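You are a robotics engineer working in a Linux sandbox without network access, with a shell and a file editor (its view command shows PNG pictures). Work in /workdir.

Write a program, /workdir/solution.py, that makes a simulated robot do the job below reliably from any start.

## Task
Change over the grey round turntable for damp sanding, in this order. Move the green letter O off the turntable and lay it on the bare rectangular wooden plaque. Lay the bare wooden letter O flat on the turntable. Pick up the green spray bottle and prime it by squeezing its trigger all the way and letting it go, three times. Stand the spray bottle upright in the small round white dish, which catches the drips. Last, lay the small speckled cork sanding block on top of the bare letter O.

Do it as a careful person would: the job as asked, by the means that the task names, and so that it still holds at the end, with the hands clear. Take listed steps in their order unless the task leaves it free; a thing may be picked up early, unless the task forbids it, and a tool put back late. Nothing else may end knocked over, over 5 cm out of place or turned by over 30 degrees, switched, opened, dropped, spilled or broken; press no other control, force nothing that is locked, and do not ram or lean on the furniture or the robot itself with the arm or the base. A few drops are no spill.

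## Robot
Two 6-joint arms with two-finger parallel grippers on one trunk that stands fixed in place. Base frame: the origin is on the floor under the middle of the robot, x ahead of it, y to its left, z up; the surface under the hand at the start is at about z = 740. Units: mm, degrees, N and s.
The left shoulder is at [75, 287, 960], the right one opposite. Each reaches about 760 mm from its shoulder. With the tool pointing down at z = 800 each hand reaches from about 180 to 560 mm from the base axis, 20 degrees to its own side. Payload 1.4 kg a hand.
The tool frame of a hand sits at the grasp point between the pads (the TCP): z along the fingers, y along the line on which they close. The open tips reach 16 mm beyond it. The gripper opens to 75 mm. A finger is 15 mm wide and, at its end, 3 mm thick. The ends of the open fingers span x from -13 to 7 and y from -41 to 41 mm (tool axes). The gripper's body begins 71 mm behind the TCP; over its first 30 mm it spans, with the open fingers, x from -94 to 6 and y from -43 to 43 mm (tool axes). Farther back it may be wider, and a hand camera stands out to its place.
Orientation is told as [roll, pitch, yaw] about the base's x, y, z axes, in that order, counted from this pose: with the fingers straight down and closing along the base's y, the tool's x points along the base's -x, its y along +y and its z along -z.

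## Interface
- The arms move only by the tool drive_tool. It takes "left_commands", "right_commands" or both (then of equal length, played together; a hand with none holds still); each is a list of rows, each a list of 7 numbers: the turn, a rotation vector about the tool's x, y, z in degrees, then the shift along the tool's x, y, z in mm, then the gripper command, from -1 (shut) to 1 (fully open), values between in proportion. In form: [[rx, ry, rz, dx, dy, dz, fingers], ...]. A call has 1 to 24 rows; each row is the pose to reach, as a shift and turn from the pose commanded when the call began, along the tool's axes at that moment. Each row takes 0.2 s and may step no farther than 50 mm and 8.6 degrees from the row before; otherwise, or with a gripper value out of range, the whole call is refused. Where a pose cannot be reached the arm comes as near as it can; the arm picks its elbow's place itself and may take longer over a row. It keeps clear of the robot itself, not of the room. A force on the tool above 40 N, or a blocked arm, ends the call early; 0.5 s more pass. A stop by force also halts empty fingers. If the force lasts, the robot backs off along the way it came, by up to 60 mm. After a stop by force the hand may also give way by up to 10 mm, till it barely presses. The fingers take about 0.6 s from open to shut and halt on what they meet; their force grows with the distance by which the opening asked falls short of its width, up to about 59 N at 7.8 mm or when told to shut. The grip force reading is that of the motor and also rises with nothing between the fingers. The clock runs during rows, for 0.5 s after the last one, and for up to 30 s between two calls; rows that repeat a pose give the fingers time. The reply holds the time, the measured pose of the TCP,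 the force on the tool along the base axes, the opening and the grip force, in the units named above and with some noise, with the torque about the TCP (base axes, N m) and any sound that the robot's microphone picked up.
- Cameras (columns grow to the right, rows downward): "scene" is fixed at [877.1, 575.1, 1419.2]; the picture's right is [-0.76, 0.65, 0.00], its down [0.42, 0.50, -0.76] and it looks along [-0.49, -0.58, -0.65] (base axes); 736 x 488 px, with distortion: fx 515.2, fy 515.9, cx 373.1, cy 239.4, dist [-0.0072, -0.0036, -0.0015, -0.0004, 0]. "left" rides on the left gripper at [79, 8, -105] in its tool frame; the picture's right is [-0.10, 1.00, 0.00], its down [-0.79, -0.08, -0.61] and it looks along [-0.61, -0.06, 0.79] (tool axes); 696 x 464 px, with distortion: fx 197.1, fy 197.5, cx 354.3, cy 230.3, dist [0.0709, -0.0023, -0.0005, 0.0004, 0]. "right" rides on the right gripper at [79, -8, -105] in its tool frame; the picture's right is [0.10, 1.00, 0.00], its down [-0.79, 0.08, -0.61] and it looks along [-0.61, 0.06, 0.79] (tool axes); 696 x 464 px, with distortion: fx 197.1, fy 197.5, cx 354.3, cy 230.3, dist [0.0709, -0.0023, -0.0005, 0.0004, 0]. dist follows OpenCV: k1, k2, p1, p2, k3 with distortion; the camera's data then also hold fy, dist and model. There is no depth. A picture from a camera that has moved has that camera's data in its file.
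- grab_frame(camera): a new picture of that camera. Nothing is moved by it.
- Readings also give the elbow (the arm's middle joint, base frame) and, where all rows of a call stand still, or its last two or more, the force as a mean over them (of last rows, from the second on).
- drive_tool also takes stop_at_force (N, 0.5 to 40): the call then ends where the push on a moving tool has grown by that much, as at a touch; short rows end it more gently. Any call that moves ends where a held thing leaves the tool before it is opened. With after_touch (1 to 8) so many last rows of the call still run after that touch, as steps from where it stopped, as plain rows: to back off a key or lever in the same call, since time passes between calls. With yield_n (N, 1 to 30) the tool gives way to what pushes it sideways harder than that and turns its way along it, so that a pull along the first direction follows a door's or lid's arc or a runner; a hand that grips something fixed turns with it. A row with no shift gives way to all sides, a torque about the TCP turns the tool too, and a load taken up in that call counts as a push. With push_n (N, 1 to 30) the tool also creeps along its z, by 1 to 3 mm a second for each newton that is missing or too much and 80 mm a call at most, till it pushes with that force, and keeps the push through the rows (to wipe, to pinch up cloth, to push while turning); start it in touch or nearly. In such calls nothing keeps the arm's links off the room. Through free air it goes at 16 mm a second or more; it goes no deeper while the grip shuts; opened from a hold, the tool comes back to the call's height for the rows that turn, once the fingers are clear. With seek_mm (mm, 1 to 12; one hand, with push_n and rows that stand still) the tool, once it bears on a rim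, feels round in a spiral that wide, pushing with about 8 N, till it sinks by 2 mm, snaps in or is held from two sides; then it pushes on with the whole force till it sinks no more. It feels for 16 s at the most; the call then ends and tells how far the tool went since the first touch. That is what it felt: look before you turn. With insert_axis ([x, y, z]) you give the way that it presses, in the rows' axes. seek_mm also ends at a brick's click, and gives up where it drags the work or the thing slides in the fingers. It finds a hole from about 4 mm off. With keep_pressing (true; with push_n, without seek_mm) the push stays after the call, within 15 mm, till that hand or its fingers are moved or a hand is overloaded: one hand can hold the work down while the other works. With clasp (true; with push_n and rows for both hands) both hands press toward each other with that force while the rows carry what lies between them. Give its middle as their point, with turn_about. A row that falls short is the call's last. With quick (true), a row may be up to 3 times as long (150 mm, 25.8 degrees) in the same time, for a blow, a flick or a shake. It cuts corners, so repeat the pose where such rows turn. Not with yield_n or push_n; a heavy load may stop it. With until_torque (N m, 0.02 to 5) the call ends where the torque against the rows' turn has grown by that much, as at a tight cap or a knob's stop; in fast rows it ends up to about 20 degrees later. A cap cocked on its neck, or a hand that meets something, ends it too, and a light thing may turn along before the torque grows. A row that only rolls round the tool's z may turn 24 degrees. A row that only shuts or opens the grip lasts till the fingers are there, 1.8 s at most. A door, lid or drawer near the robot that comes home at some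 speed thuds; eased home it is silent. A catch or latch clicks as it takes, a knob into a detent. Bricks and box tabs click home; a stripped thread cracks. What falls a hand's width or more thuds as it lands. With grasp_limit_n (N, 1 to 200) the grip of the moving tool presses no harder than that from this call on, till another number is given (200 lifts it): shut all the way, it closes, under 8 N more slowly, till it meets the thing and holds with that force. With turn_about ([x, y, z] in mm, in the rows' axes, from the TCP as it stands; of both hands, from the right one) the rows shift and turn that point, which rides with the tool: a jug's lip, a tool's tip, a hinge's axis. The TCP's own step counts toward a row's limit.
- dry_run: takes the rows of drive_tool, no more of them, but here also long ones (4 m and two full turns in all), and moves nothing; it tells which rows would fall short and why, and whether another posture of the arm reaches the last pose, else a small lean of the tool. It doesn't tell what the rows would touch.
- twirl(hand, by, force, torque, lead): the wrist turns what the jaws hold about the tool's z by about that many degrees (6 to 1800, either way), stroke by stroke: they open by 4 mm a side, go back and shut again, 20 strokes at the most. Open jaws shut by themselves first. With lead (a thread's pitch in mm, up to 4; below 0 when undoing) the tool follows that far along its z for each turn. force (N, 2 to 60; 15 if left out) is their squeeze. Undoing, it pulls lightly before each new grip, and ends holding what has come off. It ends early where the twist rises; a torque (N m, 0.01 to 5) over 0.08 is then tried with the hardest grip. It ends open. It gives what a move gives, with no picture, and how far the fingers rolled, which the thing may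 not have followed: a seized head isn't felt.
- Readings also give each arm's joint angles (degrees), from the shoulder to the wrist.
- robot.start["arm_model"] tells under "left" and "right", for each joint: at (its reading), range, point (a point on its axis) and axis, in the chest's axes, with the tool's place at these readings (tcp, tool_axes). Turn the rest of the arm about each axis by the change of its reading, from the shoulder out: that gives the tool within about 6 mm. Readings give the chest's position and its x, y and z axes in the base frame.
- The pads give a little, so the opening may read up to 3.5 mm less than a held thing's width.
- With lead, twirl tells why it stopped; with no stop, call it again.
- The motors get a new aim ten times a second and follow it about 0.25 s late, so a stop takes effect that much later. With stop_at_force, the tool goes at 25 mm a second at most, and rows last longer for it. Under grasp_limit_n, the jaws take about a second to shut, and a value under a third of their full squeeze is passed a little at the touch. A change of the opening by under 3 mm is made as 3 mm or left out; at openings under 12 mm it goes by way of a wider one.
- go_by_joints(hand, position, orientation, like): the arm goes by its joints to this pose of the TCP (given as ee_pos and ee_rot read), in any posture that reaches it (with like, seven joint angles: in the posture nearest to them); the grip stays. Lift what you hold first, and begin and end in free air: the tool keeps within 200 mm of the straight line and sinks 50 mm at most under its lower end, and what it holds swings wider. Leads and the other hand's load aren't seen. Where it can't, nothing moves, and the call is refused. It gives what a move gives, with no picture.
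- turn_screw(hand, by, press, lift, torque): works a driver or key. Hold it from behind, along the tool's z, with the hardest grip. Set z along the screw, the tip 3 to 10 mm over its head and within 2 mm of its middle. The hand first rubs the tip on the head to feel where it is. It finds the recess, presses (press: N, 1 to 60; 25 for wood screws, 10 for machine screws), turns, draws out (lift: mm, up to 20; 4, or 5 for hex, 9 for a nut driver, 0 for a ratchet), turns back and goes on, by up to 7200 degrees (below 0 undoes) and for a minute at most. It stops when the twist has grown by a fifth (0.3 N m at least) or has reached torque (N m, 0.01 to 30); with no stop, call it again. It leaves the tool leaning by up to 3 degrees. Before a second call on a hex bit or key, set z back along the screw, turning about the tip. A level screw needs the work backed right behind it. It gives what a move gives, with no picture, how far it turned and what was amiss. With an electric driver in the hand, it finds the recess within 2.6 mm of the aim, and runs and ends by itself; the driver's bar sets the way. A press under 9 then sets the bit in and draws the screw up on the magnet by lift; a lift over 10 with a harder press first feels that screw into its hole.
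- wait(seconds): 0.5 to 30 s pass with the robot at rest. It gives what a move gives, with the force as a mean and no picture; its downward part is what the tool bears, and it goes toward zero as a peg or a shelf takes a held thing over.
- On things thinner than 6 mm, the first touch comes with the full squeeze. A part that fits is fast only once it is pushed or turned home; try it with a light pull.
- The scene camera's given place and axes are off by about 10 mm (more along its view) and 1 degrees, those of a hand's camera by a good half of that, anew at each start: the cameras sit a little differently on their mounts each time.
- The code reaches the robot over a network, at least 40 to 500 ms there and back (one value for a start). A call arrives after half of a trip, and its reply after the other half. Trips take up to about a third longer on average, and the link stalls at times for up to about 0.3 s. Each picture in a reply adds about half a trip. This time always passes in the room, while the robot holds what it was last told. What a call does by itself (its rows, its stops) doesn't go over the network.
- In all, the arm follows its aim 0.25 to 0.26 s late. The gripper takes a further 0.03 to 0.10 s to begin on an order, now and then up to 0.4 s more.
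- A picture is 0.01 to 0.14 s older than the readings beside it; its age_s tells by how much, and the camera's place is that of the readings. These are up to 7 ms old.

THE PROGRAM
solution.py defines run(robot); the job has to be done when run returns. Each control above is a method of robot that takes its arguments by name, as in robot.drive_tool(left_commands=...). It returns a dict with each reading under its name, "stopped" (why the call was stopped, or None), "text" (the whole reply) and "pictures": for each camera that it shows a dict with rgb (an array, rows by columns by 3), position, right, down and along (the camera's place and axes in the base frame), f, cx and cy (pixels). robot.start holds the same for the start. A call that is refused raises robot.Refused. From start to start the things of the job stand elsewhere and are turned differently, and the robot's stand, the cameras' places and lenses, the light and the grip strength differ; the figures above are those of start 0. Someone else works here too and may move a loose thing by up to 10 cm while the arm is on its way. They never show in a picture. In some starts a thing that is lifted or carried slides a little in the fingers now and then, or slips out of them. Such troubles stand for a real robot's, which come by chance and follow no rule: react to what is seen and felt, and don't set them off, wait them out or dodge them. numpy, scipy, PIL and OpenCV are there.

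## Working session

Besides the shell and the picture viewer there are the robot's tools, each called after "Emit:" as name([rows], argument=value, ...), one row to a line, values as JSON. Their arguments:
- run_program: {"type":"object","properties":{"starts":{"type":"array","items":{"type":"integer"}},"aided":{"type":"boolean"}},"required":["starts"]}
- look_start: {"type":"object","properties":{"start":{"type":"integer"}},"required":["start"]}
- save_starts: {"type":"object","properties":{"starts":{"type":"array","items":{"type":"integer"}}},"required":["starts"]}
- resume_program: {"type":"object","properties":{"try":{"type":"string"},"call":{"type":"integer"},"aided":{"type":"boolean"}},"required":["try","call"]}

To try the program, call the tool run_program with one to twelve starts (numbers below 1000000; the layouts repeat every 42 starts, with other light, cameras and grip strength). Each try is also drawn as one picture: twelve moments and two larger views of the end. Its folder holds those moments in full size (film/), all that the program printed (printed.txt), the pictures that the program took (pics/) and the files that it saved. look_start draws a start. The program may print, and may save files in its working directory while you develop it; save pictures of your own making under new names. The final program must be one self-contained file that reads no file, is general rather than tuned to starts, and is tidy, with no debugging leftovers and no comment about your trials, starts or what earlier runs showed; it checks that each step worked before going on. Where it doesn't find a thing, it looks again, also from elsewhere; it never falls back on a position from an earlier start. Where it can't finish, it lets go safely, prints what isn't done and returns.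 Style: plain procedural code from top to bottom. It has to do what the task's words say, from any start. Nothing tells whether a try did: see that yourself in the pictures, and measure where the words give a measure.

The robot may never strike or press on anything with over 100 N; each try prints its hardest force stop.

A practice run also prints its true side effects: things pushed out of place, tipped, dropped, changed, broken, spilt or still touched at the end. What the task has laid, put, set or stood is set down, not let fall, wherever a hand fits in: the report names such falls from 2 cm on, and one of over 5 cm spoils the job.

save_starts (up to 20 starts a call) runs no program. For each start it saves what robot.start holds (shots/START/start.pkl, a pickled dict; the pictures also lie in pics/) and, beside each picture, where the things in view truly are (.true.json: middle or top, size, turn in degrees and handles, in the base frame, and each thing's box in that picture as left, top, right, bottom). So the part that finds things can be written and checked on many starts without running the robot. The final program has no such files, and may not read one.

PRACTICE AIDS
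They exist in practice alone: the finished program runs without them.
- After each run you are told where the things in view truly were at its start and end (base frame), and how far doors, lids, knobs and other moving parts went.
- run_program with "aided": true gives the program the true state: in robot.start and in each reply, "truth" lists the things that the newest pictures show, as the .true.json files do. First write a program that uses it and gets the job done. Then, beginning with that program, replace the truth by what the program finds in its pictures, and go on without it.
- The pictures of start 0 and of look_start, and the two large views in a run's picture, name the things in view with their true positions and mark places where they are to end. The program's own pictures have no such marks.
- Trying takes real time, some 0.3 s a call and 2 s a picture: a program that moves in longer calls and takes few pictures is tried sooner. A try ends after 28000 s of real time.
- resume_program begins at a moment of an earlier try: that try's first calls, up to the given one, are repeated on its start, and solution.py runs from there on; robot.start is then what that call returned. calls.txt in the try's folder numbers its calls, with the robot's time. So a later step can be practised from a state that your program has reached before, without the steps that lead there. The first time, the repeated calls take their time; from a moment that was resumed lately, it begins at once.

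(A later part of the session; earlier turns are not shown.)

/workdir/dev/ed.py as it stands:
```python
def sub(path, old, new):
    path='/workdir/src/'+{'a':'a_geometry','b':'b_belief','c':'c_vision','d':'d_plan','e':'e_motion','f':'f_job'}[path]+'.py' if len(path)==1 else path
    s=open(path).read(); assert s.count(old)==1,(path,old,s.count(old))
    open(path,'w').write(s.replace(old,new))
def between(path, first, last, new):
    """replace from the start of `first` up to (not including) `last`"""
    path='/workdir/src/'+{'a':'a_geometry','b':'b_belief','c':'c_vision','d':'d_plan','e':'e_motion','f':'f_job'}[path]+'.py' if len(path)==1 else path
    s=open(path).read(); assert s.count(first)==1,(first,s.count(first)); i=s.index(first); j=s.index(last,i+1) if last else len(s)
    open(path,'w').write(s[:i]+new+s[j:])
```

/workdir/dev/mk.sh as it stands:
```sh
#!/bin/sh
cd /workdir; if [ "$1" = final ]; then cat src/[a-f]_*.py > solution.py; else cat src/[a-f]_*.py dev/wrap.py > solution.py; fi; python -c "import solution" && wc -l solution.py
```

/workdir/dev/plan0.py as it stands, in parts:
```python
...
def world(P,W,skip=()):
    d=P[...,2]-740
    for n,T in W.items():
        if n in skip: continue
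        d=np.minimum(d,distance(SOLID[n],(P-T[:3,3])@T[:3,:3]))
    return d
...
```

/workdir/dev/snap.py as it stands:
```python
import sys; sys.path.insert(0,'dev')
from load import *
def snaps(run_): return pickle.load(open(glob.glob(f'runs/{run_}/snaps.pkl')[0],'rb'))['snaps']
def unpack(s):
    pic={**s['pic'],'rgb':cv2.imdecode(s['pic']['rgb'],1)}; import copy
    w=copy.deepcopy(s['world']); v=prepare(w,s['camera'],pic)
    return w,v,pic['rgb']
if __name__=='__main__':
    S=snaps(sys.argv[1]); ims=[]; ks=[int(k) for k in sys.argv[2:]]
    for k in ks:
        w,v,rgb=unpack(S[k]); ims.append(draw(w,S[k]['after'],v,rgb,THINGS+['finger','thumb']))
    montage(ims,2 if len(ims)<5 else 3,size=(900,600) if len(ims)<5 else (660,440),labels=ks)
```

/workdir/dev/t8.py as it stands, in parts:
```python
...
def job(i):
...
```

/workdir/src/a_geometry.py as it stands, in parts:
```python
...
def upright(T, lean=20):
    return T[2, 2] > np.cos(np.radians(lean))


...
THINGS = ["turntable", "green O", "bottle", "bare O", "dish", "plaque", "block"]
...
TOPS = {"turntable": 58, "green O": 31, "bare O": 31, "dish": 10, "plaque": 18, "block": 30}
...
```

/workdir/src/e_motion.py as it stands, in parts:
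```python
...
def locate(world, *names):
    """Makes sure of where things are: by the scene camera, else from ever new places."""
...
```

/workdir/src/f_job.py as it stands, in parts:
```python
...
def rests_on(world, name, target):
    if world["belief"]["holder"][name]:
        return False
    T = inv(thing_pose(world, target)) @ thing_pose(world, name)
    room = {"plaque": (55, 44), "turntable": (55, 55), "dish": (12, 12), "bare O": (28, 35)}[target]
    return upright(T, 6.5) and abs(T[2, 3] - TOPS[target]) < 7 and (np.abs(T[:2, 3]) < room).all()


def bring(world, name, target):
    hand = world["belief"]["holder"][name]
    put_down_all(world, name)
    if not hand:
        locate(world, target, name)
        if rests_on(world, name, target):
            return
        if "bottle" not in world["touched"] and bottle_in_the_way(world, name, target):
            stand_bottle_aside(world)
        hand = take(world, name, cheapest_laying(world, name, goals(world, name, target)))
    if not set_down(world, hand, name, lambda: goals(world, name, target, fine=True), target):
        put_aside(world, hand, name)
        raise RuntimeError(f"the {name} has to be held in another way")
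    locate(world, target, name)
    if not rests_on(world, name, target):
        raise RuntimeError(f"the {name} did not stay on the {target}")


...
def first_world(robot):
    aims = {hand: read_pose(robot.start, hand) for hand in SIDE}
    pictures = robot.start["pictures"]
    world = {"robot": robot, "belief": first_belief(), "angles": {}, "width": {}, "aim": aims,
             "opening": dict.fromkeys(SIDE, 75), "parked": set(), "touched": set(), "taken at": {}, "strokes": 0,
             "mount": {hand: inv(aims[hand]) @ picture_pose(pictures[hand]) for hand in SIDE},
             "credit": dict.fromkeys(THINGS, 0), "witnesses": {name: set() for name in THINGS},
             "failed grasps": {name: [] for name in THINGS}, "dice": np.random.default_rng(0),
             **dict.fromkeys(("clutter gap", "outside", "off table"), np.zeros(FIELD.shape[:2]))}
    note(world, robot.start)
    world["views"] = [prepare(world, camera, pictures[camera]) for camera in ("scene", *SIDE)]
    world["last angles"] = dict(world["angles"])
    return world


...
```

```bash
cd /workdir; export OMP_NUM_THREADS=1; python - <<'E'
import sys; sys.path.insert(0,'dev')
from ed import *
sub('f','''    return upright(T, 6.5) and abs(T[2, 3] - TOPS[target]) < 7 and (np.abs(T[:2, 3]) < room).all()''','''    lean = 5 + 1.5 * world["layings"][name]
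    return upright(T, lean) and abs(T[2, 3] - TOPS[target]) < 7 and (np.abs(T[:2, 3]) < room).all()''')
sub('f','''    locate(world, target, name)
    if not rests_on(world, name, target):''','''    world["layings"][name] += 1
    locate(world, target, name)
    if not rests_on(world, name, target):''')
sub('f','"credit": dict.fromkeys(THINGS, 0), ','"layings": dict.fromkeys(THINGS, 0), "credit": dict.fromkeys(THINGS, 0),\n             ')
E
dev/mk.sh; cat dev/stats.py
```

```text
1834 solution.py
import sys; sys.path.insert(0,'dev')
from snap import *
MID={'bottle':[-8.7,0,112.5],'turntable':[0,0,58],'dish':[0,0,14],'plaque':[0,0,9]}
def errors(w,b,truth):
    d={t['name']:t for t in (truth['things'] if isinstance(truth,dict) else truth)}; E={}
    for k,n in NAMES.items():
        if n in d and k in b['place']: E[k]=apply(thing_pose(w,k,b),np.array([MID.get(k,[0,0,15.3])],float))[0]-np.array(d[n].get('centre',d[n].get('top')))
    c=np.median(list(E.values()),0) if E else 0
    return {k:norm(e-c) for k,e in E.items()}
def job(r):
    out=[]; last={}; rng=np.random.default_rng(0)
    for k,s in enumerate(snaps(r)):
        w,v,rgb=unpack(s); b=s['after']; key=s['camera']; sig=np.r_[v['angles']['left'],v['angles']['right']].round(-1).tobytes()
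        if (key,sig) in last or not s['truth']: continue
        last[key,sig]=1
        E=errors(w,b,s['truth']); f,m=fit(b,v,THINGS+FINGERS,False)
        for n in THINGS:
            if n in m and E.get(n,99)<6:
                q,tell=judge(f,v,n,m); h=b['holder'][n]
                cov=any(o!=n and o in b['place'] and norm(thing_pose(w,o,b)[:2,3]-thing_pose(w,n,b)[:2,3])<60 and thing_pose(w,o,b)[2,3]>thing_pose(w,n,b)[2,3] for o in THINGS)
                ctx='own' if h==key else 'held' if h else 'covered' if cov else 'onO' if n=='block' and thing_pose(w,n,b)[2,3]>800 else 'free'
                out.append((n,ctx,key=='scene',r,k,q/SURE[n],tell))
                if not h and n!='turntable' and rng.random()<0.3:
                    a=rng.uniform(0,6.28); T=pose(rng.uniform(35,100)*np.array([np.cos(a),np.sin(a),0]))@b['place'][n]
                    b2={**b,'place':{**b['place'],n:T}}; f2,m2=fit(b2,v,[n]); q,tell=judge(f2,v,n,m2)
                    out.append((n,'WRONG',key=='scene',r,k,q/SURE[n],tell))
    return out
if __name__=='__main__':
    from multiprocessing import Pool
    runs=[os.path.basename(p) for a in sys.argv[1:] for p in sorted(glob.glob(f'runs/{a}'))]
    R=sum(Pool(2).map(job,runs),[]); pickle.dump(R,open('/tmp/R.pkl','wb'))
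    for n in THINGS:
        line=n
        for ctx in ('free','covered','onO','held','own','WRONG'):
            for sc in (True,False):
                L=[r for r in R if r[:3]==(n,ctx,sc) and r[6]>0.5]
                if L:
                    a=np.array([r[5] for r in L])*100
                    line+=' | %s%s %d: '%(ctx,'S' if sc else 'H',len(L))+'/'.join('%.0f'%y for y in np.percentile(a,[50,90,100] if ctx=='WRONG' else [0,10,50]))
        print(line)
```

Emit:
run_program(starts=[14,29,31,37,10,15,12,13,16,24,36,41], aided=true)

```text
start 14: the program ran to its end; ended at 765 s after 356 calls; force stops 0; side effects: none; picture: runs/018_start14/film.png
truly, at the start (base frame, mm): ring letter middle [637.0, -146.0, 813.0], turned 59.0 degrees; bare plaque middle [699.0, 43.0, 749.0], turned -32.0 degrees; bare oh letter middle [415.0, -235.0, 755.0], turned 140.0 degrees; banding wheel top top [636.0, -127.0, 798.0], turned -135.0 degrees; water mister middle [540.0, 228.0, 852.0], turned 123.0 degrees; small spray bottle trigger middle [557.0, 203.0, 920.0], turned to -0.0 degrees (shut 0.0, open 20.0); mixing dish middle [760.0, 279.0, 754.0], turned 133.0 degrees; sanding block middle [430.0, 30.0, 755.0], turned 59.0 degrees; jar lid middle [355.0, -589.0, 819.0], turned 160.0 degrees; mosaic letter middle [171.0, -421.0, 755.0], turned -135.0 degrees; stencilled tee letter middle [257.0, -329.0, 755.0], turned -135.0 degrees; sage paint jar middle [355.0, -589.0, 782.0], turned 160.0 degrees; tub lid middle [117.0, -596.0, 789.0], turned 171.0 degrees; filler tub middle [117.0, -596.0, 765.0], turned 171.0 degrees; grey paintbrush middle [492.0, -496.0, 746.0], turned -57.0 degrees; black paintbrush middle [298.0, -753.0, 829.0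], turned -174.0 degrees
truly, at the end (base frame, mm): ring letter middle [693.0, 49.0, 773.0], turned 58.0 degrees; bare plaque middle [700.0, 43.0, 749.0], turned -32.0 degrees; bare oh letter middle [635.0, -128.0, 813.0], turned 110.0 degrees; banding wheel top top [636.0, -127.0, 798.0], turned -140.0 degrees; water mister middle [770.0, 278.0, 861.0], turned 180.0 degrees; small spray bottle trigger middle [801.0, 277.0, 929.0], turned to -0.0 degrees (shut 0.0, open 20.0); mixing dish middle [762.0, 279.0, 754.0], turned 134.0 degrees; sanding block middle [638.0, -127.0, 844.0], turned 25.0 degrees; jar lid middle [355.0, -589.0, 819.0], turned 160.0 degrees; tub lid middle [117.0, -596.0, 789.0], turned 171.0 degrees; sage paint jar middle [355.0, -589.0, 782.0], turned 160.0 degrees; mosaic letter middle [171.0, -421.0, 755.0], turned -135.0 degrees; filler tub middle [117.0, -596.0, 765.0], turned 171.0 degrees; black paintbrush middle [298.0, -753.0, 829.0], turned -174.0 degrees; stencilled tee letter middle [257.0, -329.0, 755.0], turned -135.0 degrees; jar lid middle [149.0, -739.0, 805.0], turned -142.0 degrees
truly, parts that move: small spray bottle trigger turns from 0 (shut) to 20 (open) degrees: -0 at the start, -0 to 20 on the way, -0 at the end; banding wheel head turns from 0 (shut) to 360 (open) degrees: 0 at the start, -5.4 to 0 on the way, -5.4 at the end; glue gun trigger turns from 0 (shut) to 22 (open) degrees: -0 at the start, -0 to -0 on the way, -0 at the end
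Trouble: lost sight of the dish
Trouble: no grasp of the bottle will do
Trouble: no grasp of the bottle will do
Trouble: no grasp of the bottle will do
Trouble: no grasp of the bottle will do
Trouble: no grasp of the bottle will do
Trouble: no grasp of the bottle will do
Not done: check that all of it holds

start 29: the program did not end by itself; ended at 164 s after 83 calls; force stops 0; side effects: none; picture: runs/018_start29/film.png
truly, at the start (base frame, mm): ring letter middle [605.0, -146.0, 813.0], turned 21.0 degrees; bare plaque middle [726.0, -47.0, 749.0], turned -61.0 degrees; bare oh letter middle [280.0, -83.0, 755.0], turned 29.0 degrees; banding wheel top top [601.0, -163.0, 798.0], turned -135.0 degrees; water mister middle [586.0, 71.0, 852.0], turned -37.0 degrees; small spray bottle trigger middle [562.0, 90.0, 920.0], turned to -0.0 degrees (shut 0.0, open 20.0); mixing dish middle [554.0, 258.0, 754.0], turned 109.0 degrees; sanding block middle [422.0, -16.0, 755.0], turned -153.0 degrees; jar lid middle [319.0, -624.0, 819.0], turned 160.0 degrees; stencilled tee letter middle [222.0, -365.0, 755.0], turned -135.0 degrees; mosaic letter middle [135.0, -457.0, 755.0], turned -135.0 degrees; sage paint jar middle [319.0, -624.0, 782.0], turned 160.0 degrees; tub lid middle [81.0, -632.0, 789.0], turned 171.0 degrees; grey paintbrush middle [457.0, -532.0, 746.0], turned -57.0 degrees; filler tub middle [81.0, -632.0, 765.0], turned 171.0 degrees; crumpled glove middle [423.0, -648.0, 746.0]
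truly, at the end (base frame, mm): ring letter middle [605.0, -146.0, 813.0], turned 21.0 degrees; bare plaque middle [726.0, -47.0, 749.0], turned -61.0 degrees; banding wheel top top [601.0, -163.0, 798.0], turned -135.0 degrees; water mister middle [714.0, 328.0, 852.0], turned 1.0 degrees; small spray bottle trigger middle [683.0, 327.0, 920.0], turned to -0.0 degrees (shut 0.0, open 20.0); mixing dish middle [554.0, 258.0, 754.0], turned 109.0 degrees; sanding block middle [422.0, -16.0, 755.0], turned -153.0 degrees; jar lid middle [319.0, -624.0, 819.0], turned 160.0 degrees; mosaic letter middle [135.0, -457.0, 755.0], turned -135.0 degrees; sage paint jar middle [319.0, -624.0, 782.0], turned 160.0 degrees; bare ell letter middle [897.0, 204.0, 755.0], turned -135.0 degrees; stencilled tee letter middle [222.0, -365.0, 755.0], turned -135.0 degrees; tub lid middle [81.0, -632.0, 789.0], turned 171.0 degrees; bare aitch letter middle [795.0, 103.0, 755.0], turned -138.0 degrees; filler tub middle [81.0, -632.0, 765.0], turned 171.0 degrees; black paintbrush middle [263.0, -789.0, 829.0], turned -174.0 degrees
truly, parts that move: small spray bottle trigger turns from 0 (shut) to 20 (open) degrees: -0 at the start, -0 to -0 on the way, -0 at the end; banding wheel head turns from 0 (shut) to 360 (open) degrees: -0 at the start, -0 to -0 on the way, -0 at the end

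start 31: the program did not end by itself; ended at 138 s after 79 calls; force stops 0; side effects: none; picture: runs/018_start31/film.png
truly, at the start (base frame, mm): ring letter middle [637.0, -98.0, 813.0], turned -29.0 degrees; bare plaque middle [711.0, 35.0, 749.0], turned -28.0 degrees; bare oh letter middle [308.0, -64.0, 755.0], turned -125.0 degrees; banding wheel top top [636.0, -127.0, 798.0], turned -135.0 degrees; water mister middle [524.0, 112.0, 852.0], turned -45.0 degrees; small spray bottle trigger middle [503.0, 134.0, 920.0], turned to -0.0 degrees (shut 0.0, open 20.0); mixing dish middle [568.0, 231.0, 754.0], turned 5.0 degrees; sanding block middle [375.0, 100.0, 755.0], turned -170.0 degrees; jar lid middle [355.0, -589.0, 819.0], turned 160.0 degrees; mosaic letter middle [170.0, -421.0, 755.0], turned -135.0 degrees; stencilled tee letter middle [257.0, -330.0, 755.0], turned -135.0 degrees; sage paint jar middle [355.0, -589.0, 782.0], turned 160.0 degrees; tub lid middle [117.0, -596.0, 789.0], turned 171.0 degrees; filler tub middle [117.0, -596.0, 765.0], turned 171.0 degrees; grey paintbrush middle [492.0, -497.0, 746.0], turned -57.0 degrees; black paintbrush middle [298.0, -753.0, 829.0], turned -174.0 degrees
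truly, at the end (base frame, mm): ring letter middle [637.0, -98.0, 813.0], turned -29.0 degrees; bare plaque middle [711.0, 35.0, 749.0], turned -28.0 degrees; bare oh letter middle [308.0, -64.0, 755.0], turned -125.0 degrees; banding wheel top top [636.0, -127.0, 798.0], turned -135.0 degrees; water mister middle [716.0, 303.0, 852.0], turned 0.0 degrees; mixing dish middle [568.0, 231.0, 754.0], turned 5.0 degrees; sanding block middle [375.0, 100.0, 755.0], turned -170.0 degrees; jar lid middle [355.0, -589.0, 819.0], turned 160.0 degrees; tub lid middle [117.0, -596.0, 789.0], turned 171.0 degrees; sage paint jar middle [355.0, -589.0, 782.0], turned 160.0 degrees; mosaic letter middle [170.0, -421.0, 755.0], turned -135.0 degrees; bare aitch letter middle [831.0, 138.0, 755.0], turned -138.0 degrees; bare ell letter middle [932.0, 239.0, 755.0], turned -135.0 degrees; filler tub middle [117.0, -596.0, 765.0], turned 171.0 degrees; stencilled tee letter middle [257.0, -330.0, 755.0], turned -135.0 degrees; black paintbrush middle [298.0, -753.0, 829.0], turned -174.0 degrees
truly, parts that move: small spray bottle trigger turns from 0 (shut) to 20 (open) degrees: -0 at the start, -0 to -0 on the way, -0 at the end; banding wheel head turns from 0 (shut) to 360 (open) degrees: -0 at the start, -0 to -0 on the way, -0 at the end

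start 37: the program ran to its end; ended at 658 s after 252 calls; force stops 0; side effects: none; picture: runs/018_start37/film.png
truly, at the start (base frame, mm): ring letter middle [631.0, -230.0, 813.0], turned -129.0 degrees; bare plaque middle [726.0, -80.0, 749.0], turned 137.0 degrees; bare oh letter middle [277.0, -153.0, 755.0], turned -44.0 degrees; banding wheel top top [636.0, -198.0, 798.0], turned -135.0 degrees; water mister middle [595.0, 51.0, 852.0], turned 163.0 degrees; small spray bottle trigger middle [624.0, 42.0, 920.0], turned to -0.0 degrees (shut 0.0, open 20.0); mixing dish middle [738.0, 222.0, 754.0], turned 171.0 degrees; sanding block middle [442.0, -91.0, 755.0], turned -21.0 degrees; mosaic letter middle [171.0, -492.0, 755.0], turned -135.0 degrees; stencilled tee letter middle [258.0, -400.0, 755.0], turned -135.0 degrees; jar lid middle [355.0, -659.0, 819.0], turned 160.0 degrees; tub lid middle [117.0, -667.0, 789.0], turned 171.0 degrees; sage paint jar middle [355.0, -659.0, 782.0], turned 160.0 degrees; grey paintbrush middle [492.0, -567.0, 746.0], turned -57.0 degrees; black paintbrush middle [298.0, -824.0, 829.0], turned -174.0 degrees; crumpled glove middle [458.0, -684.0, 746.0]
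truly, at the end (base frame, mm): ring letter middle [719.0, -41.0, 773.0], turned -108.0 degrees; bare plaque middle [729.0, -80.0, 749.0], turned 136.0 degrees; bare oh letter middle [642.0, -193.0, 813.0], turned -87.0 degrees; banding wheel top top [636.0, -198.0, 798.0], turned -131.0 degrees; water mister middle [746.0, 224.0, 862.0], turned 170.0 degrees; small spray bottle trigger middle [777.0, 222.0, 930.0], turned to -0.0 degrees (shut 0.0, open 20.0); mixing dish middle [738.0, 222.0, 754.0], turned 171.0 degrees; sanding block middle [647.0, -196.0, 844.0], turned -2.0 degrees; jar lid middle [355.0, -659.0, 819.0], turned 160.0 degrees; mosaic letter middle [171.0, -492.0, 755.0], turned -135.0 degrees; stencilled tee letter middle [258.0, -400.0, 755.0], turned -135.0 degrees; tub lid middle [117.0, -667.0, 789.0], turned 171.0 degrees; sage paint jar middle [355.0, -659.0, 782.0], turned 160.0 degrees; filler tub middle [117.0, -667.0, 765.0], turned 171.0 degrees; black paintbrush middle [298.0, -824.0, 829.0], turned -174.0 degrees; jar lid middle [149.0, -810.0, 805.0], turned -142.0 degrees
truly, parts that move: small spray bottle trigger turns from 0 (shut) to 20 (open) degrees: -0 at the start, -0 to 20 on the way, -0 at the end; banding wheel head turns from 0 (shut) to 360 (open) degrees: 0 at the start, -1.3 to 3.8 on the way, 3.8 at the end; glue gun trigger turns from 0 (shut) to 22 (open) degrees: -0 at the start, -0 to -0 on the way, -0 at the end
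The turntable is changed over.

start 10: the program ran to its end; ended at 662 s after 372 calls; force stops 0; side effects: none; picture: runs/018_start10/film.png
truly, at the start (base frame, mm): ring letter middle [609.0, -135.0, 813.0], turned 57.0 degrees; bare plaque middle [716.0, -33.0, 749.0], turned 149.0 degrees; bare oh letter middle [284.0, -158.0, 755.0], turned 62.0 degrees; banding wheel top top [601.0, -163.0, 798.0], turned -135.0 degrees; water mister middle [474.0, 176.0, 852.0], turned 2.0 degrees; small spray bottle trigger middle [444.0, 175.0, 920.0], turned to -0.0 degrees (shut 0.0, open 20.0); mixing dish middle [631.0, 231.0, 754.0], turned -79.0 degrees; sanding block middle [445.0, 0.0, 755.0], turned 149.0 degrees; jar lid middle [319.0, -624.0, 819.0], turned 160.0 degrees; stencilled tee letter middle [222.0, -365.0, 755.0], turned -135.0 degrees; mosaic letter middle [135.0, -457.0, 755.0], turned -135.0 degrees; sage paint jar middle [319.0, -624.0, 782.0], turned 160.0 degrees; grey paintbrush middle [457.0, -532.0, 746.0], turned -57.0 degrees; crumpled glove middle [423.0, -648.0, 746.0]; black paintbrush middle [262.0, -789.0, 829.0], turned -174.0 degrees; rinse tub middle [245.0, -799.0, 804.0], turned -167.0 degrees
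truly, at the end (base frame, mm): ring letter middle [708.0, -22.0, 773.0], turned 64.0 degrees; bare plaque middle [716.0, -33.0, 749.0], turned 149.0 degrees; bare oh letter middle [609.0, -162.0, 813.0], turned -143.0 degrees; banding wheel top top [601.0, -163.0, 798.0], turned -143.0 degrees; water mister middle [758.0, 299.0, 852.0], turned -4.0 degrees; small spray bottle trigger middle [727.0, 301.0, 920.0], turned to -0.0 degrees (shut 0.0, open 20.0); mixing dish middle [631.0, 231.0, 754.0], turned -79.0 degrees; sanding block middle [445.0, 0.0, 755.0], turned 149.0 degrees; jar lid middle [319.0, -624.0, 819.0], turned 160.0 degrees; sage paint jar middle [319.0, -624.0, 782.0], turned 160.0 degrees; mosaic letter middle [135.0, -457.0, 755.0], turned -135.0 degrees; stencilled tee letter middle [222.0, -365.0, 755.0], turned -135.0 degrees; tub lid middle [81.0, -632.0, 789.0], turned 171.0 degrees; filler tub middle [81.0, -632.0, 765.0], turned 171.0 degrees; black paintbrush middle [262.0, -789.0, 829.0], turned -174.0 degrees; grey paintbrush middle [457.0, -532.0, 746.0], turned -57.0 degrees
truly, parts that move: small spray bottle trigger turns from 0 (shut) to 20 (open) degrees: -0 at the start, -0 to 20 on the way, -0 at the end; banding wheel head turns from 0 (shut) to 360 (open) degrees: -0 at the start, -7.9 to -0 on the way, -7.9 at the end; glue gun trigger turns from 0 (shut) to 22 (open) degrees: -0 at the start, -0 to -0 on the way, -0 at the end
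Trouble: the right hand did not arrive
Trouble: the right hand did not arrive
Trouble: the right hand did not arrive
Trouble: the right hand did not arrive
Trouble: the right hand did not arrive
Trouble: the right hand did not arrive
Trouble: the right hand did not arrive
Trouble: the right hand did not arrive
Trouble: the right hand did not arrive
Not done: stand the bottle in the dish; lay the block on the bare O; check that all of it holds

start 15: the program ran to its end; ended at 640 s after 326 calls; force stops 0; side effects: none; picture: runs/018_start15/film.png
truly, at the start (base frame, mm): ring letter middle [549.0, -184.0, 813.0], turned -163.0 degrees; bare plaque middle [675.0, -66.0, 749.0], turned 121.0 degrees; bare oh letter middle [238.0, -168.0, 755.0], turned 38.0 degrees; banding wheel top top [566.0, -198.0, 798.0], turned -135.0 degrees; water mister middle [416.0, -90.0, 852.0], turned 84.0 degrees; small spray bottle trigger middle [413.0, -121.0, 920.0], turned to -0.0 degrees (shut 0.0, open 20.0); mixing dish middle [610.0, 287.0, 754.0], turned 172.0 degrees; sanding block middle [321.0, 75.0, 755.0], turned -133.0 degrees; banding wheel head middle [566.0, -198.0, 792.0], turned to -0.0 degrees (shut 0.0, open 360.0); stencilled tee letter middle [187.0, -400.0, 755.0], turned -135.0 degrees; banding wheel middle [566.0, -198.0, 762.0], turned -135.0 degrees; mosaic letter middle [100.0, -492.0, 755.0], turned -135.0 degrees; grey paintbrush middle [421.0, -567.0, 746.0], turned -57.0 degrees
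truly, at the end (base frame, mm): ring letter middle [680.0, -54.0, 773.0], turned -143.0 degrees; bare plaque middle [675.0, -67.0, 749.0], turned 121.0 degrees; bare oh letter middle [568.0, -198.0, 813.0], turned -83.0 degrees; water mister middle [624.0, 288.0, 861.0], turned 179.0 degrees; small spray bottle trigger middle [656.0, 287.0, 928.0], turned to -0.0 degrees (shut 0.0, open 20.0); mixing dish middle [613.0, 287.0, 754.0], turned 172.0 degrees; sanding block middle [567.0, -199.0, 844.0], turned -171.0 degrees; jar lid middle [284.0, -659.0, 819.0], turned 160.0 degrees; stencilled tee letter middle [187.0, -400.0, 755.0], turned -135.0 degrees; sage paint jar middle [284.0, -659.0, 782.0], turned 160.0 degrees; mosaic letter middle [100.0, -492.0, 755.0], turned -135.0 degrees; tub lid middle [46.0, -667.0, 789.0], turned 171.0 degrees; grey paintbrush middle [421.0, -567.0, 746.0], turned -57.0 degrees; filler tub middle [46.0, -667.0, 765.0], turned 171.0 degrees; crumpled glove middle [387.0, -684.0, 746.0]; black paintbrush middle [227.0, -824.0, 829.0], turned -174.0 degrees
truly, parts that move: small spray bottle trigger turns from 0 (shut) to 20 (open) degrees: -0 at the start, -0 to 20 on the way, -0 at the end; banding wheel head turns from 0 (shut) to 360 (open) degrees: -0 at the start, -1 to 1.9 on the way, -1 at the end; glue gun trigger turns from 0 (shut) to 22 (open) degrees: -0 at the start, -0 to -0 on the way, -0 at the end
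The turntable is changed over.

start 12: the program ran to its end; ended at 581 s after 227 calls; force stops 0; side effects: none; picture: runs/018_start12/film.png
truly, at the start (base frame, mm): ring letter middle [579.0, 363.0, 813.0], turned 22.0 degrees; bare plaque middle [560.0, 560.0, 749.0], turned 0.0 degrees; bare oh letter middle [399.0, 139.0, 755.0], turned 164.0 degrees; banding wheel top top [590.0, 360.0, 798.0], turned -90.0 degrees; water mister middle [266.0, 372.0, 853.0], turned -1.0 degrees; small spray bottle trigger middle [236.0, 378.0, 921.0], turned to -0.0 degrees (shut 0.0, open 20.0); mixing dish middle [379.0, 618.0, 754.0], turned 7.0 degrees; sanding block middle [396.0, 352.0, 755.0], turned -157.0 degrees; filler crumb middle [319.0, -298.0, 741.0], turned -90.0 degrees; stencilled serif letter middle [363.0, -343.0, 755.0], turned -90.0 degrees; mosaic letter middle [468.0, -177.0, 755.0], turned -90.0 degrees; daisy letter middle [488.0, -476.0, 758.0], turned -90.0 degrees; tub lid middle [554.0, -339.0, 789.0], turned -144.0 degrees; filler tub middle [554.0, -339.0, 765.0], turned -144.0 degrees; banding wheel head middle [590.0, 360.0, 792.0], turned to -0.0 degrees (shut 0.0, open 360.0); banding wheel middle [590.0, 360.0, 762.0], turned -90.0 degrees
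truly, at the end (base frame, mm): ring letter middle [562.0, 561.0, 773.0], turned 91.0 degrees; bare plaque middle [561.0, 560.0, 749.0], turned 0.0 degrees; bare oh letter middle [588.0, 362.0, 813.0], turned -152.0 degrees; banding wheel top top [590.0, 360.0, 798.0], turned -88.0 degrees; water mister middle [369.0, 607.0, 861.0], turned 4.0 degrees; small spray bottle trigger middle [337.0, 597.0, 927.0], turned to -0.0 degrees (shut 0.0, open 20.0); mixing dish middle [379.0, 618.0, 754.0], turned 7.0 degrees; sanding block middle [587.0, 365.0, 844.0], turned 136.0 degrees; stencilled serif letter middle [363.0, -343.0, 755.0], turned -90.0 degrees; daisy letter middle [488.0, -476.0, 758.0], turned -90.0 degrees; flowered mug middle [561.0, -645.0, 791.0], turned -154.0 degrees; tub lid middle [554.0, -339.0, 789.0], turned -144.0 degrees; patterned dish middle [302.0, -814.0, 750.0], turned 166.0 degrees
truly, parts that move: small spray bottle trigger turns from 0 (shut) to 20 (open) degrees: -0 at the start, -0 to 20 on the way, -0 at the end; banding wheel head turns from 0 (shut) to 360 (open) degrees: -0 at the start, -0.6 to 2.5 on the way, 2.4 at the end
The turntable is changed over.

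start 13: the program ran to its end; ended at 619 s after 210 calls; force stops 0; side effects: none; picture: runs/018_start13/film.png
truly, at the start (base frame, mm): ring letter middle [588.0, 282.0, 813.0], turned -7.0 degrees; bare plaque middle [574.0, 492.0, 749.0], turned 179.0 degrees; bare oh letter middle [306.0, 106.0, 755.0], turned 45.0 degrees; banding wheel top top [590.0, 310.0, 798.0], turned -90.0 degrees; water mister middle [413.0, 486.0, 852.0], turned 38.0 degrees; small spray bottle trigger middle [389.0, 467.0, 920.0], turned to -0.0 degrees (shut 0.0, open 20.0); mixing dish middle [332.0, 622.0, 754.0], turned 44.0 degrees; sanding block middle [329.0, 291.0, 755.0], turned 163.0 degrees; stencilled tee letter middle [465.0, -101.0, 755.0], turned -90.0 degrees; mosaic letter middle [468.0, -227.0, 755.0], turned -90.0 degrees; banding wheel head middle [590.0, 310.0, 792.0], turned to 0.0 degrees (shut 0.0, open 360.0); banding wheel middle [590.0, 310.0, 762.0], turned -90.0 degrees; filler crumb middle [319.0, -348.0, 741.0], turned -90.0 degrees
truly, at the end (base frame, mm): ring letter middle [576.0, 495.0, 773.0], turned 89.0 degrees; bare plaque middle [575.0, 492.0, 749.0], turned 179.0 degrees; bare oh letter middle [586.0, 310.0, 813.0], turned 90.0 degrees; banding wheel top top [590.0, 310.0, 798.0], turned -92.0 degrees; water mister middle [323.0, 618.0, 862.0], turned -5.0 degrees; small spray bottle trigger middle [292.0, 617.0, 929.0], turned to -0.0 degrees (shut 0.0, open 20.0); mixing dish middle [332.0, 622.0, 754.0], turned 44.0 degrees; sanding block middle [587.0, 310.0, 844.0], turned 180.0 degrees; stencilled serif letter middle [363.0, -393.0, 755.0], turned -90.0 degrees; daisy letter middle [488.0, -526.0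, 758.0], turned -90.0 degrees; tub lid middle [554.0, -390.0, 789.0], turned -144.0 degrees; bare aitch letter middle [540.0, 635.0, 755.0], turned -93.0 degrees; filler tub middle [554.0, -390.0, 765.0], turned -144.0 degrees
truly, parts that move: small spray bottle trigger turns from 0 (shut) to 20 (open) degrees: -0 at the start, -0 to 20 on the way, -0 at the end; banding wheel head turns from 0 (shut) to 360 (open) degrees: 0 at the start, -1.6 to 0 on the way, -1.6 at the end
The turntable is changed over.

start 16: the program ran to its end; ended at 497 s after 204 calls; force stops 3, the hardest at 40 N; side effects: none; picture: runs/018_start16/film.png
truly, at the start (base frame, mm): ring letter middle [687.0, -8.0, 813.0], turned 15.0 degrees; bare plaque middle [604.0, 153.0, 749.0], turned -176.0 degrees; bare oh letter middle [601.0, -290.0, 755.0], turned -164.0 degrees; banding wheel top top [690.0, -40.0, 798.0], turned -90.0 degrees; water mister middle [348.0, -23.0, 852.0], turned 143.0 degrees; small spray bottle trigger middle [372.0, -42.0, 920.0], turned to -0.0 degrees (shut 0.0, open 20.0); mixing dish middle [467.0, 321.0, 754.0], turned -118.0 degrees; sanding block middle [366.0, -184.0, 755.0], turned 49.0 degrees; bare ell letter middle [640.0, 428.0, 755.0], turned -90.0 degrees; banding wheel head middle [690.0, -40.0, 792.0], turned to -0.0 degrees (shut 0.0, open 360.0)
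truly, at the end (base frame, mm): ring letter middle [612.0, 151.0, 773.0], turned 95.0 degrees; bare plaque middle [605.0, 153.0, 749.0], turned -175.0 degrees; bare oh letter middle [672.0, -43.0, 813.0], turned -79.0 degrees; banding wheel top top [690.0, -40.0, 798.0], turned -72.0 degrees; water mister middle [478.0, 323.0, 862.0], turned -168.0 degrees; small spray bottle trigger middle [507.0, 330.0, 930.0], turned to -0.0 degrees (shut 0.0, open 20.0); mixing dish middle [471.0, 321.0, 754.0], turned -118.0 degrees; sanding block middle [683.0, -41.0, 844.0], turned 13.0 degrees; stencilled serif letter middle [463.0, -743.0, 755.0], turned -90.0 degrees; mosaic letter middle [568.0, -577.0, 755.0], turned -90.0 degrees
truly, parts that move: small spray bottle trigger turns from 0 (shut) to 20 (open) degrees: -0 at the start, -0 to 20 on the way, -0 at the end; banding wheel head turns from 0 (shut) to 360 (open) degrees: -0 at the start, -0 to 17.6 on the way, 17.6 at the end; glue gun switch slides from 0 (shut) to 16 (open) mm: 0 at the start, 0 to 0 on the way, 0 at the end; glue gun trigger turns from 0 (shut) to 22 (open) degrees: -0 at the start, -0 to -0 on the way, -0 at the end
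Trouble: the left arm stopped in row 3 (left hand): the force on the tool passed its limit at 40 N (the readings are from after the stop); the commanded pose is now the measured one
Trouble: the left arm stopped in row 2 (left hand): the force on the tool passed its limit at 40 N (the readings are from after the stop); the commanded pose is now the measured one
Trouble: the left arm stopped in row 9 (left hand): the force on the tool passed its limit at 40 N (the readings are from after the stop); the commanded pose is now the measured one
The turntable is changed over.

start 24: the program did not end by itself; ended at 65 s after 21 calls; force stops 0; side effects: none; picture: runs/018_start24/film.png
truly, at the start (base frame, mm): ring letter middle [585.0, -169.0, 813.0], turned 136.0 degrees; bare plaque middle [689.0, 9.0, 749.0], turned -55.0 degrees; bare oh letter middle [356.0, -228.0, 755.0], turned 52.0 degrees; water mister middle [422.0, 77.0, 852.0], turned -25.0 degrees; small spray bottle trigger middle [394.0, 90.0, 920.0], turned to -0.0 degrees (shut 0.0, open 20.0); mixing dish middle [588.0, 222.0, 754.0], turned -106.0 degrees; sanding block middle [489.0, -57.0, 755.0], turned -34.0 degrees; jar lid middle [319.0, -624.0, 819.0], turned 160.0 degrees; stencilled tee letter middle [222.0, -365.0, 755.0], turned -135.0 degrees; mosaic letter middle [135.0, -457.0, 755.0], turned -135.0 degrees; sage paint jar middle [319.0, -624.0, 782.0], turned 160.0 degrees; tub lid middle [81.0, -632.0, 789.0], turned 171.0 degrees; filler tub middle [81.0, -632.0, 765.0], turned 171.0 degrees; grey paintbrush middle [457.0, -532.0, 746.0], turned -57.0 degrees; black paintbrush middle [263.0, -789.0, 829.0], turned -174.0 degrees; crumpled glove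 middle [423.0, -648.0, 746.0]
truly, at the end (base frame, mm): ring letter middle [585.0, -169.0, 813.0], turned 136.0 degrees; bare plaque middle [689.0, 9.0, 749.0], turned -55.0 degrees; bare oh letter middle [356.0, -228.0, 755.0], turned 52.0 degrees; water mister middle [422.0, 77.0, 852.0], turned -25.0 degrees; small spray bottle trigger middle [394.0, 90.0, 920.0], turned to -0.0 degrees (shut 0.0, open 20.0); mixing dish middle [588.0, 222.0, 754.0], turned -106.0 degrees; sanding block middle [489.0, -57.0, 755.0], turned -34.0 degrees; jar lid middle [319.0, -624.0, 819.0], turned 160.0 degrees; sage paint jar middle [319.0, -624.0, 782.0], turned 160.0 degrees; mosaic letter middle [135.0, -457.0, 755.0], turned -135.0 degrees; stencilled tee letter middle [222.0, -365.0, 755.0], turned -135.0 degrees; tub lid middle [81.0, -632.0, 789.0], turned 171.0 degrees; filler tub middle [81.0, -632.0, 765.0], turned 171.0 degrees; black paintbrush middle [263.0, -789.0, 829.0], turned -174.0 degrees; grey paintbrush middle [457.0, -532.0, 746.0], turned -57.0 degrees; jar lid middle [114.0, -775.0, 805.0], turned -142.0 degrees
truly, parts that move: small spray bottle trigger turns from 0 (shut) to 20 (open) degrees: -0 at the start, -0 to -0 on the way, -0 at the end; banding wheel head turns from 0 (shut) to 360 (open) degrees: -0 at the start, -0 to -0 on the way, -0 at the end

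start 36: the program ran to its end; ended at 516 s after 181 calls; force stops 0; side effects: none; picture: runs/018_start36/film.png
truly, at the start (base frame, mm): ring letter middle [299.0, -587.0, 813.0], turned -38.0 degrees; bare plaque middle [510.0, -560.0, 749.0], turned -90.0 degrees; bare oh letter middle [98.0, -514.0, 755.0], turned 173.0 degrees; banding wheel top top [310.0, -590.0, 798.0], turned 180.0 degrees; water mister middle [390.0, -383.0, 852.0], turned 128.0 degrees; small spray bottle trigger middle [409.0, -407.0, 920.0], turned to -0.0 degrees (shut 0.0, open 20.0); mixing dish middle [603.0, -374.0, 754.0], turned -4.0 degrees; sanding block middle [268.0, -229.0, 755.0], turned -153.0 degrees; banding wheel head middle [310.0, -590.0, 792.0], turned to -0.0 degrees (shut 0.0, open 360.0); banding wheel middle [310.0, -590.0, 762.0], turned -180.0 degrees; bare aitch letter middle [635.0, -540.0, 755.0], turned 177.0 degrees
truly, at the end (base frame, mm): ring letter middle [510.0, -557.0, 773.0], turned 0.0 degrees; bare plaque middle [511.0, -560.0, 749.0], turned -90.0 degrees; bare oh letter middle [312.0, -591.0, 813.0], turned 118.0 degrees; banding wheel top top [310.0, -590.0, 798.0], turned -177.0 degrees; water mister middle [612.0, -378.0, 861.0], turned -177.0 degrees; small spray bottle trigger middle [642.0, -381.0, 929.0], turned to -0.0 degrees (shut 0.0, open 20.0); mixing dish middle [603.0, -374.0, 754.0], turned -5.0 degrees; sanding block middle [310.0, -592.0, 844.0], turned -142.0 degrees; banding wheel head middle [310.0, -590.0, 792.0], turned to 3.2 degrees (shut 0.0, open 360.0); banding wheel middle [310.0, -590.0, 762.0], turned 180.0 degrees; plain mint letter middle [320.0, -805.0, 755.0], turned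 -100.0 degrees
truly, parts that move: small spray bottle trigger turns from 0 (shut) to 20 (open) degrees: -0 at the start, -0 to 20 on the way, -0 at the end; banding wheel head turns from 0 (shut) to 360 (open) degrees: -0 at the start, -0 to 3.2 on the way, 3.2 at the end
Trouble: the right hand did not come in line with the block
The turntable is changed over.

start 41: the program ran to its end; ended at 449 s after 175 calls; force stops 0; side effects: none; picture: runs/018_start41/film.png
truly, at the start (base frame, mm): ring letter middle [559.0, 292.0, 813.0], turned 161.0 degrees; bare plaque middle [591.0, 490.0, 749.0], turned 0.0 degrees; bare oh letter middle [365.0, 95.0, 755.0], turned -163.0 degrees; banding wheel top top [540.0, 310.0, 798.0], turned -90.0 degrees; water mister middle [207.0, 432.0, 852.0], turned -81.0 degrees; small spray bottle trigger middle [202.0, 463.0, 920.0], turned to -0.0 degrees (shut 0.0, open 20.0); mixing dish middle [341.0, 519.0, 754.0], turned 4.0 degrees; sanding block middle [311.0, 300.0, 755.0], turned 154.0 degrees; mosaic letter middle [418.0, -227.0, 755.0], turned -90.0 degrees; tub lid middle [504.0, -389.0, 789.0], turned -144.0 degrees; stencilled serif letter middle [313.0, -393.0, 755.0], turned -90.0 degrees; filler tub middle [504.0, -389.0, 765.0], turned -144.0 degrees; stencilled tee letter middle [415.0, -101.0, 755.0], turned -90.0 degrees; daisy letter middle [438.0, -526.0, 758.0], turned -90.0 degrees; jar lid middle [667.0, -216.0, 819.0], turned -155.0 degrees; jar lid middle [628.0, -467.0, 805.0], turned -97.0 degrees
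truly, at the end (base frame, mm): ring letter middle [591.0, 493.0, 773.0], turned 90.0 degrees; bare plaque middle [591.0, 490.0, 749.0], turned 0.0 degrees; bare oh letter middle [542.0, 315.0, 813.0], turned -158.0 degrees; water mister middle [351.0, 519.0, 862.0], turned -177.0 degrees; small spray bottle trigger middle [381.0, 520.0, 930.0], turned to -0.0 degrees (shut 0.0, open 20.0); mixing dish middle [342.0, 519.0, 754.0], turned 4.0 degrees; sanding block middle [542.0, 317.0, 844.0], turned 122.0 degrees; stencilled serif letter middle [313.0, -393.0, 755.0], turned -90.0 degrees; daisy letter middle [438.0, -526.0, 758.0], turned -90.0 degrees; tub lid middle [504.0, -389.0, 789.0], turned -144.0 degrees; bare aitch letter middle [490.0, 635.0, 755.0], turned -93.0 degrees; filler tub middle [504.0, -389.0, 765.0], turned -144.0 degrees; flowered mug middle [511.0, -695.0, 791.0], turned -154.0 degrees; mosaic letter middle [418.0, -227.0, 755.0], turned -90.0 degrees; banding wheel head middle [540.0, 310.0, 792.0], turned to -3.9 degrees (shut 0.0, open 360.0)
truly, parts that move: small spray bottle trigger turns from 0 (shut) to 20 (open) degrees: -0 at the start, -0 to 20 on the way, -0 at the end; banding wheel head turns from 0 (shut) to 360 (open) degrees: 0 at the start, -4.3 to 0.7 on the way, -3.9 at the end
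The turntable is changed over.
```

```bash
cd /workdir; free -m; cat /sys/fs/cgroup/memory.max /sys/fs/cgroup/memory.peak /sys/fs/cgroup/memory.events 2>/dev/null; for s in 29 31 24; do ls runs/018_start$s; cat runs/018_start$s/printed.txt | tail -3; tail -2 runs/018_start$s/calls.txt | cut -c1-150; done; export OMP_NUM_THREADS=1; cat > /tmp/mem.py <<'E'
import sys,resource; sys.path.insert(0,'dev')
from t8 import *
print(job(int(sys.argv[1])), resource.getrusage(0).ru_maxrss//1024,'MB')
E
python /tmp/mem.py 24 & python /tmp/mem.py 12; wait
```

```text
               total        used        free      shared  buff/cache   available
Mem:            3984         364        3332          13         512        3620
Swap:              0           0           0
calls.txt
film
film.png
pics
printed.txt
solution.py
82 160.9 s grab_frame
83 163.8 s grab_frame
calls.txt
film
film.png
pics
printed.txt
solution.py
78 137.3 s grab_frame
79 137.9 s grab_frame
calls.txt
film
film.png
pics
printed.txt
solution.py
20 60.7 s grab_frame
21 64.8 s grab_frame
12 0lt36 L >0,0 a0 | 0lt27 L | 3lt30 p3 d0 | 5lt36c-2 L | 7s 213 MB
24 10rt36 @799 4lt60 L >0,0 a0 | 0rt36 L | 3lt40 p3 d0 | 0rt36 L | 15s 1109 MB
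```

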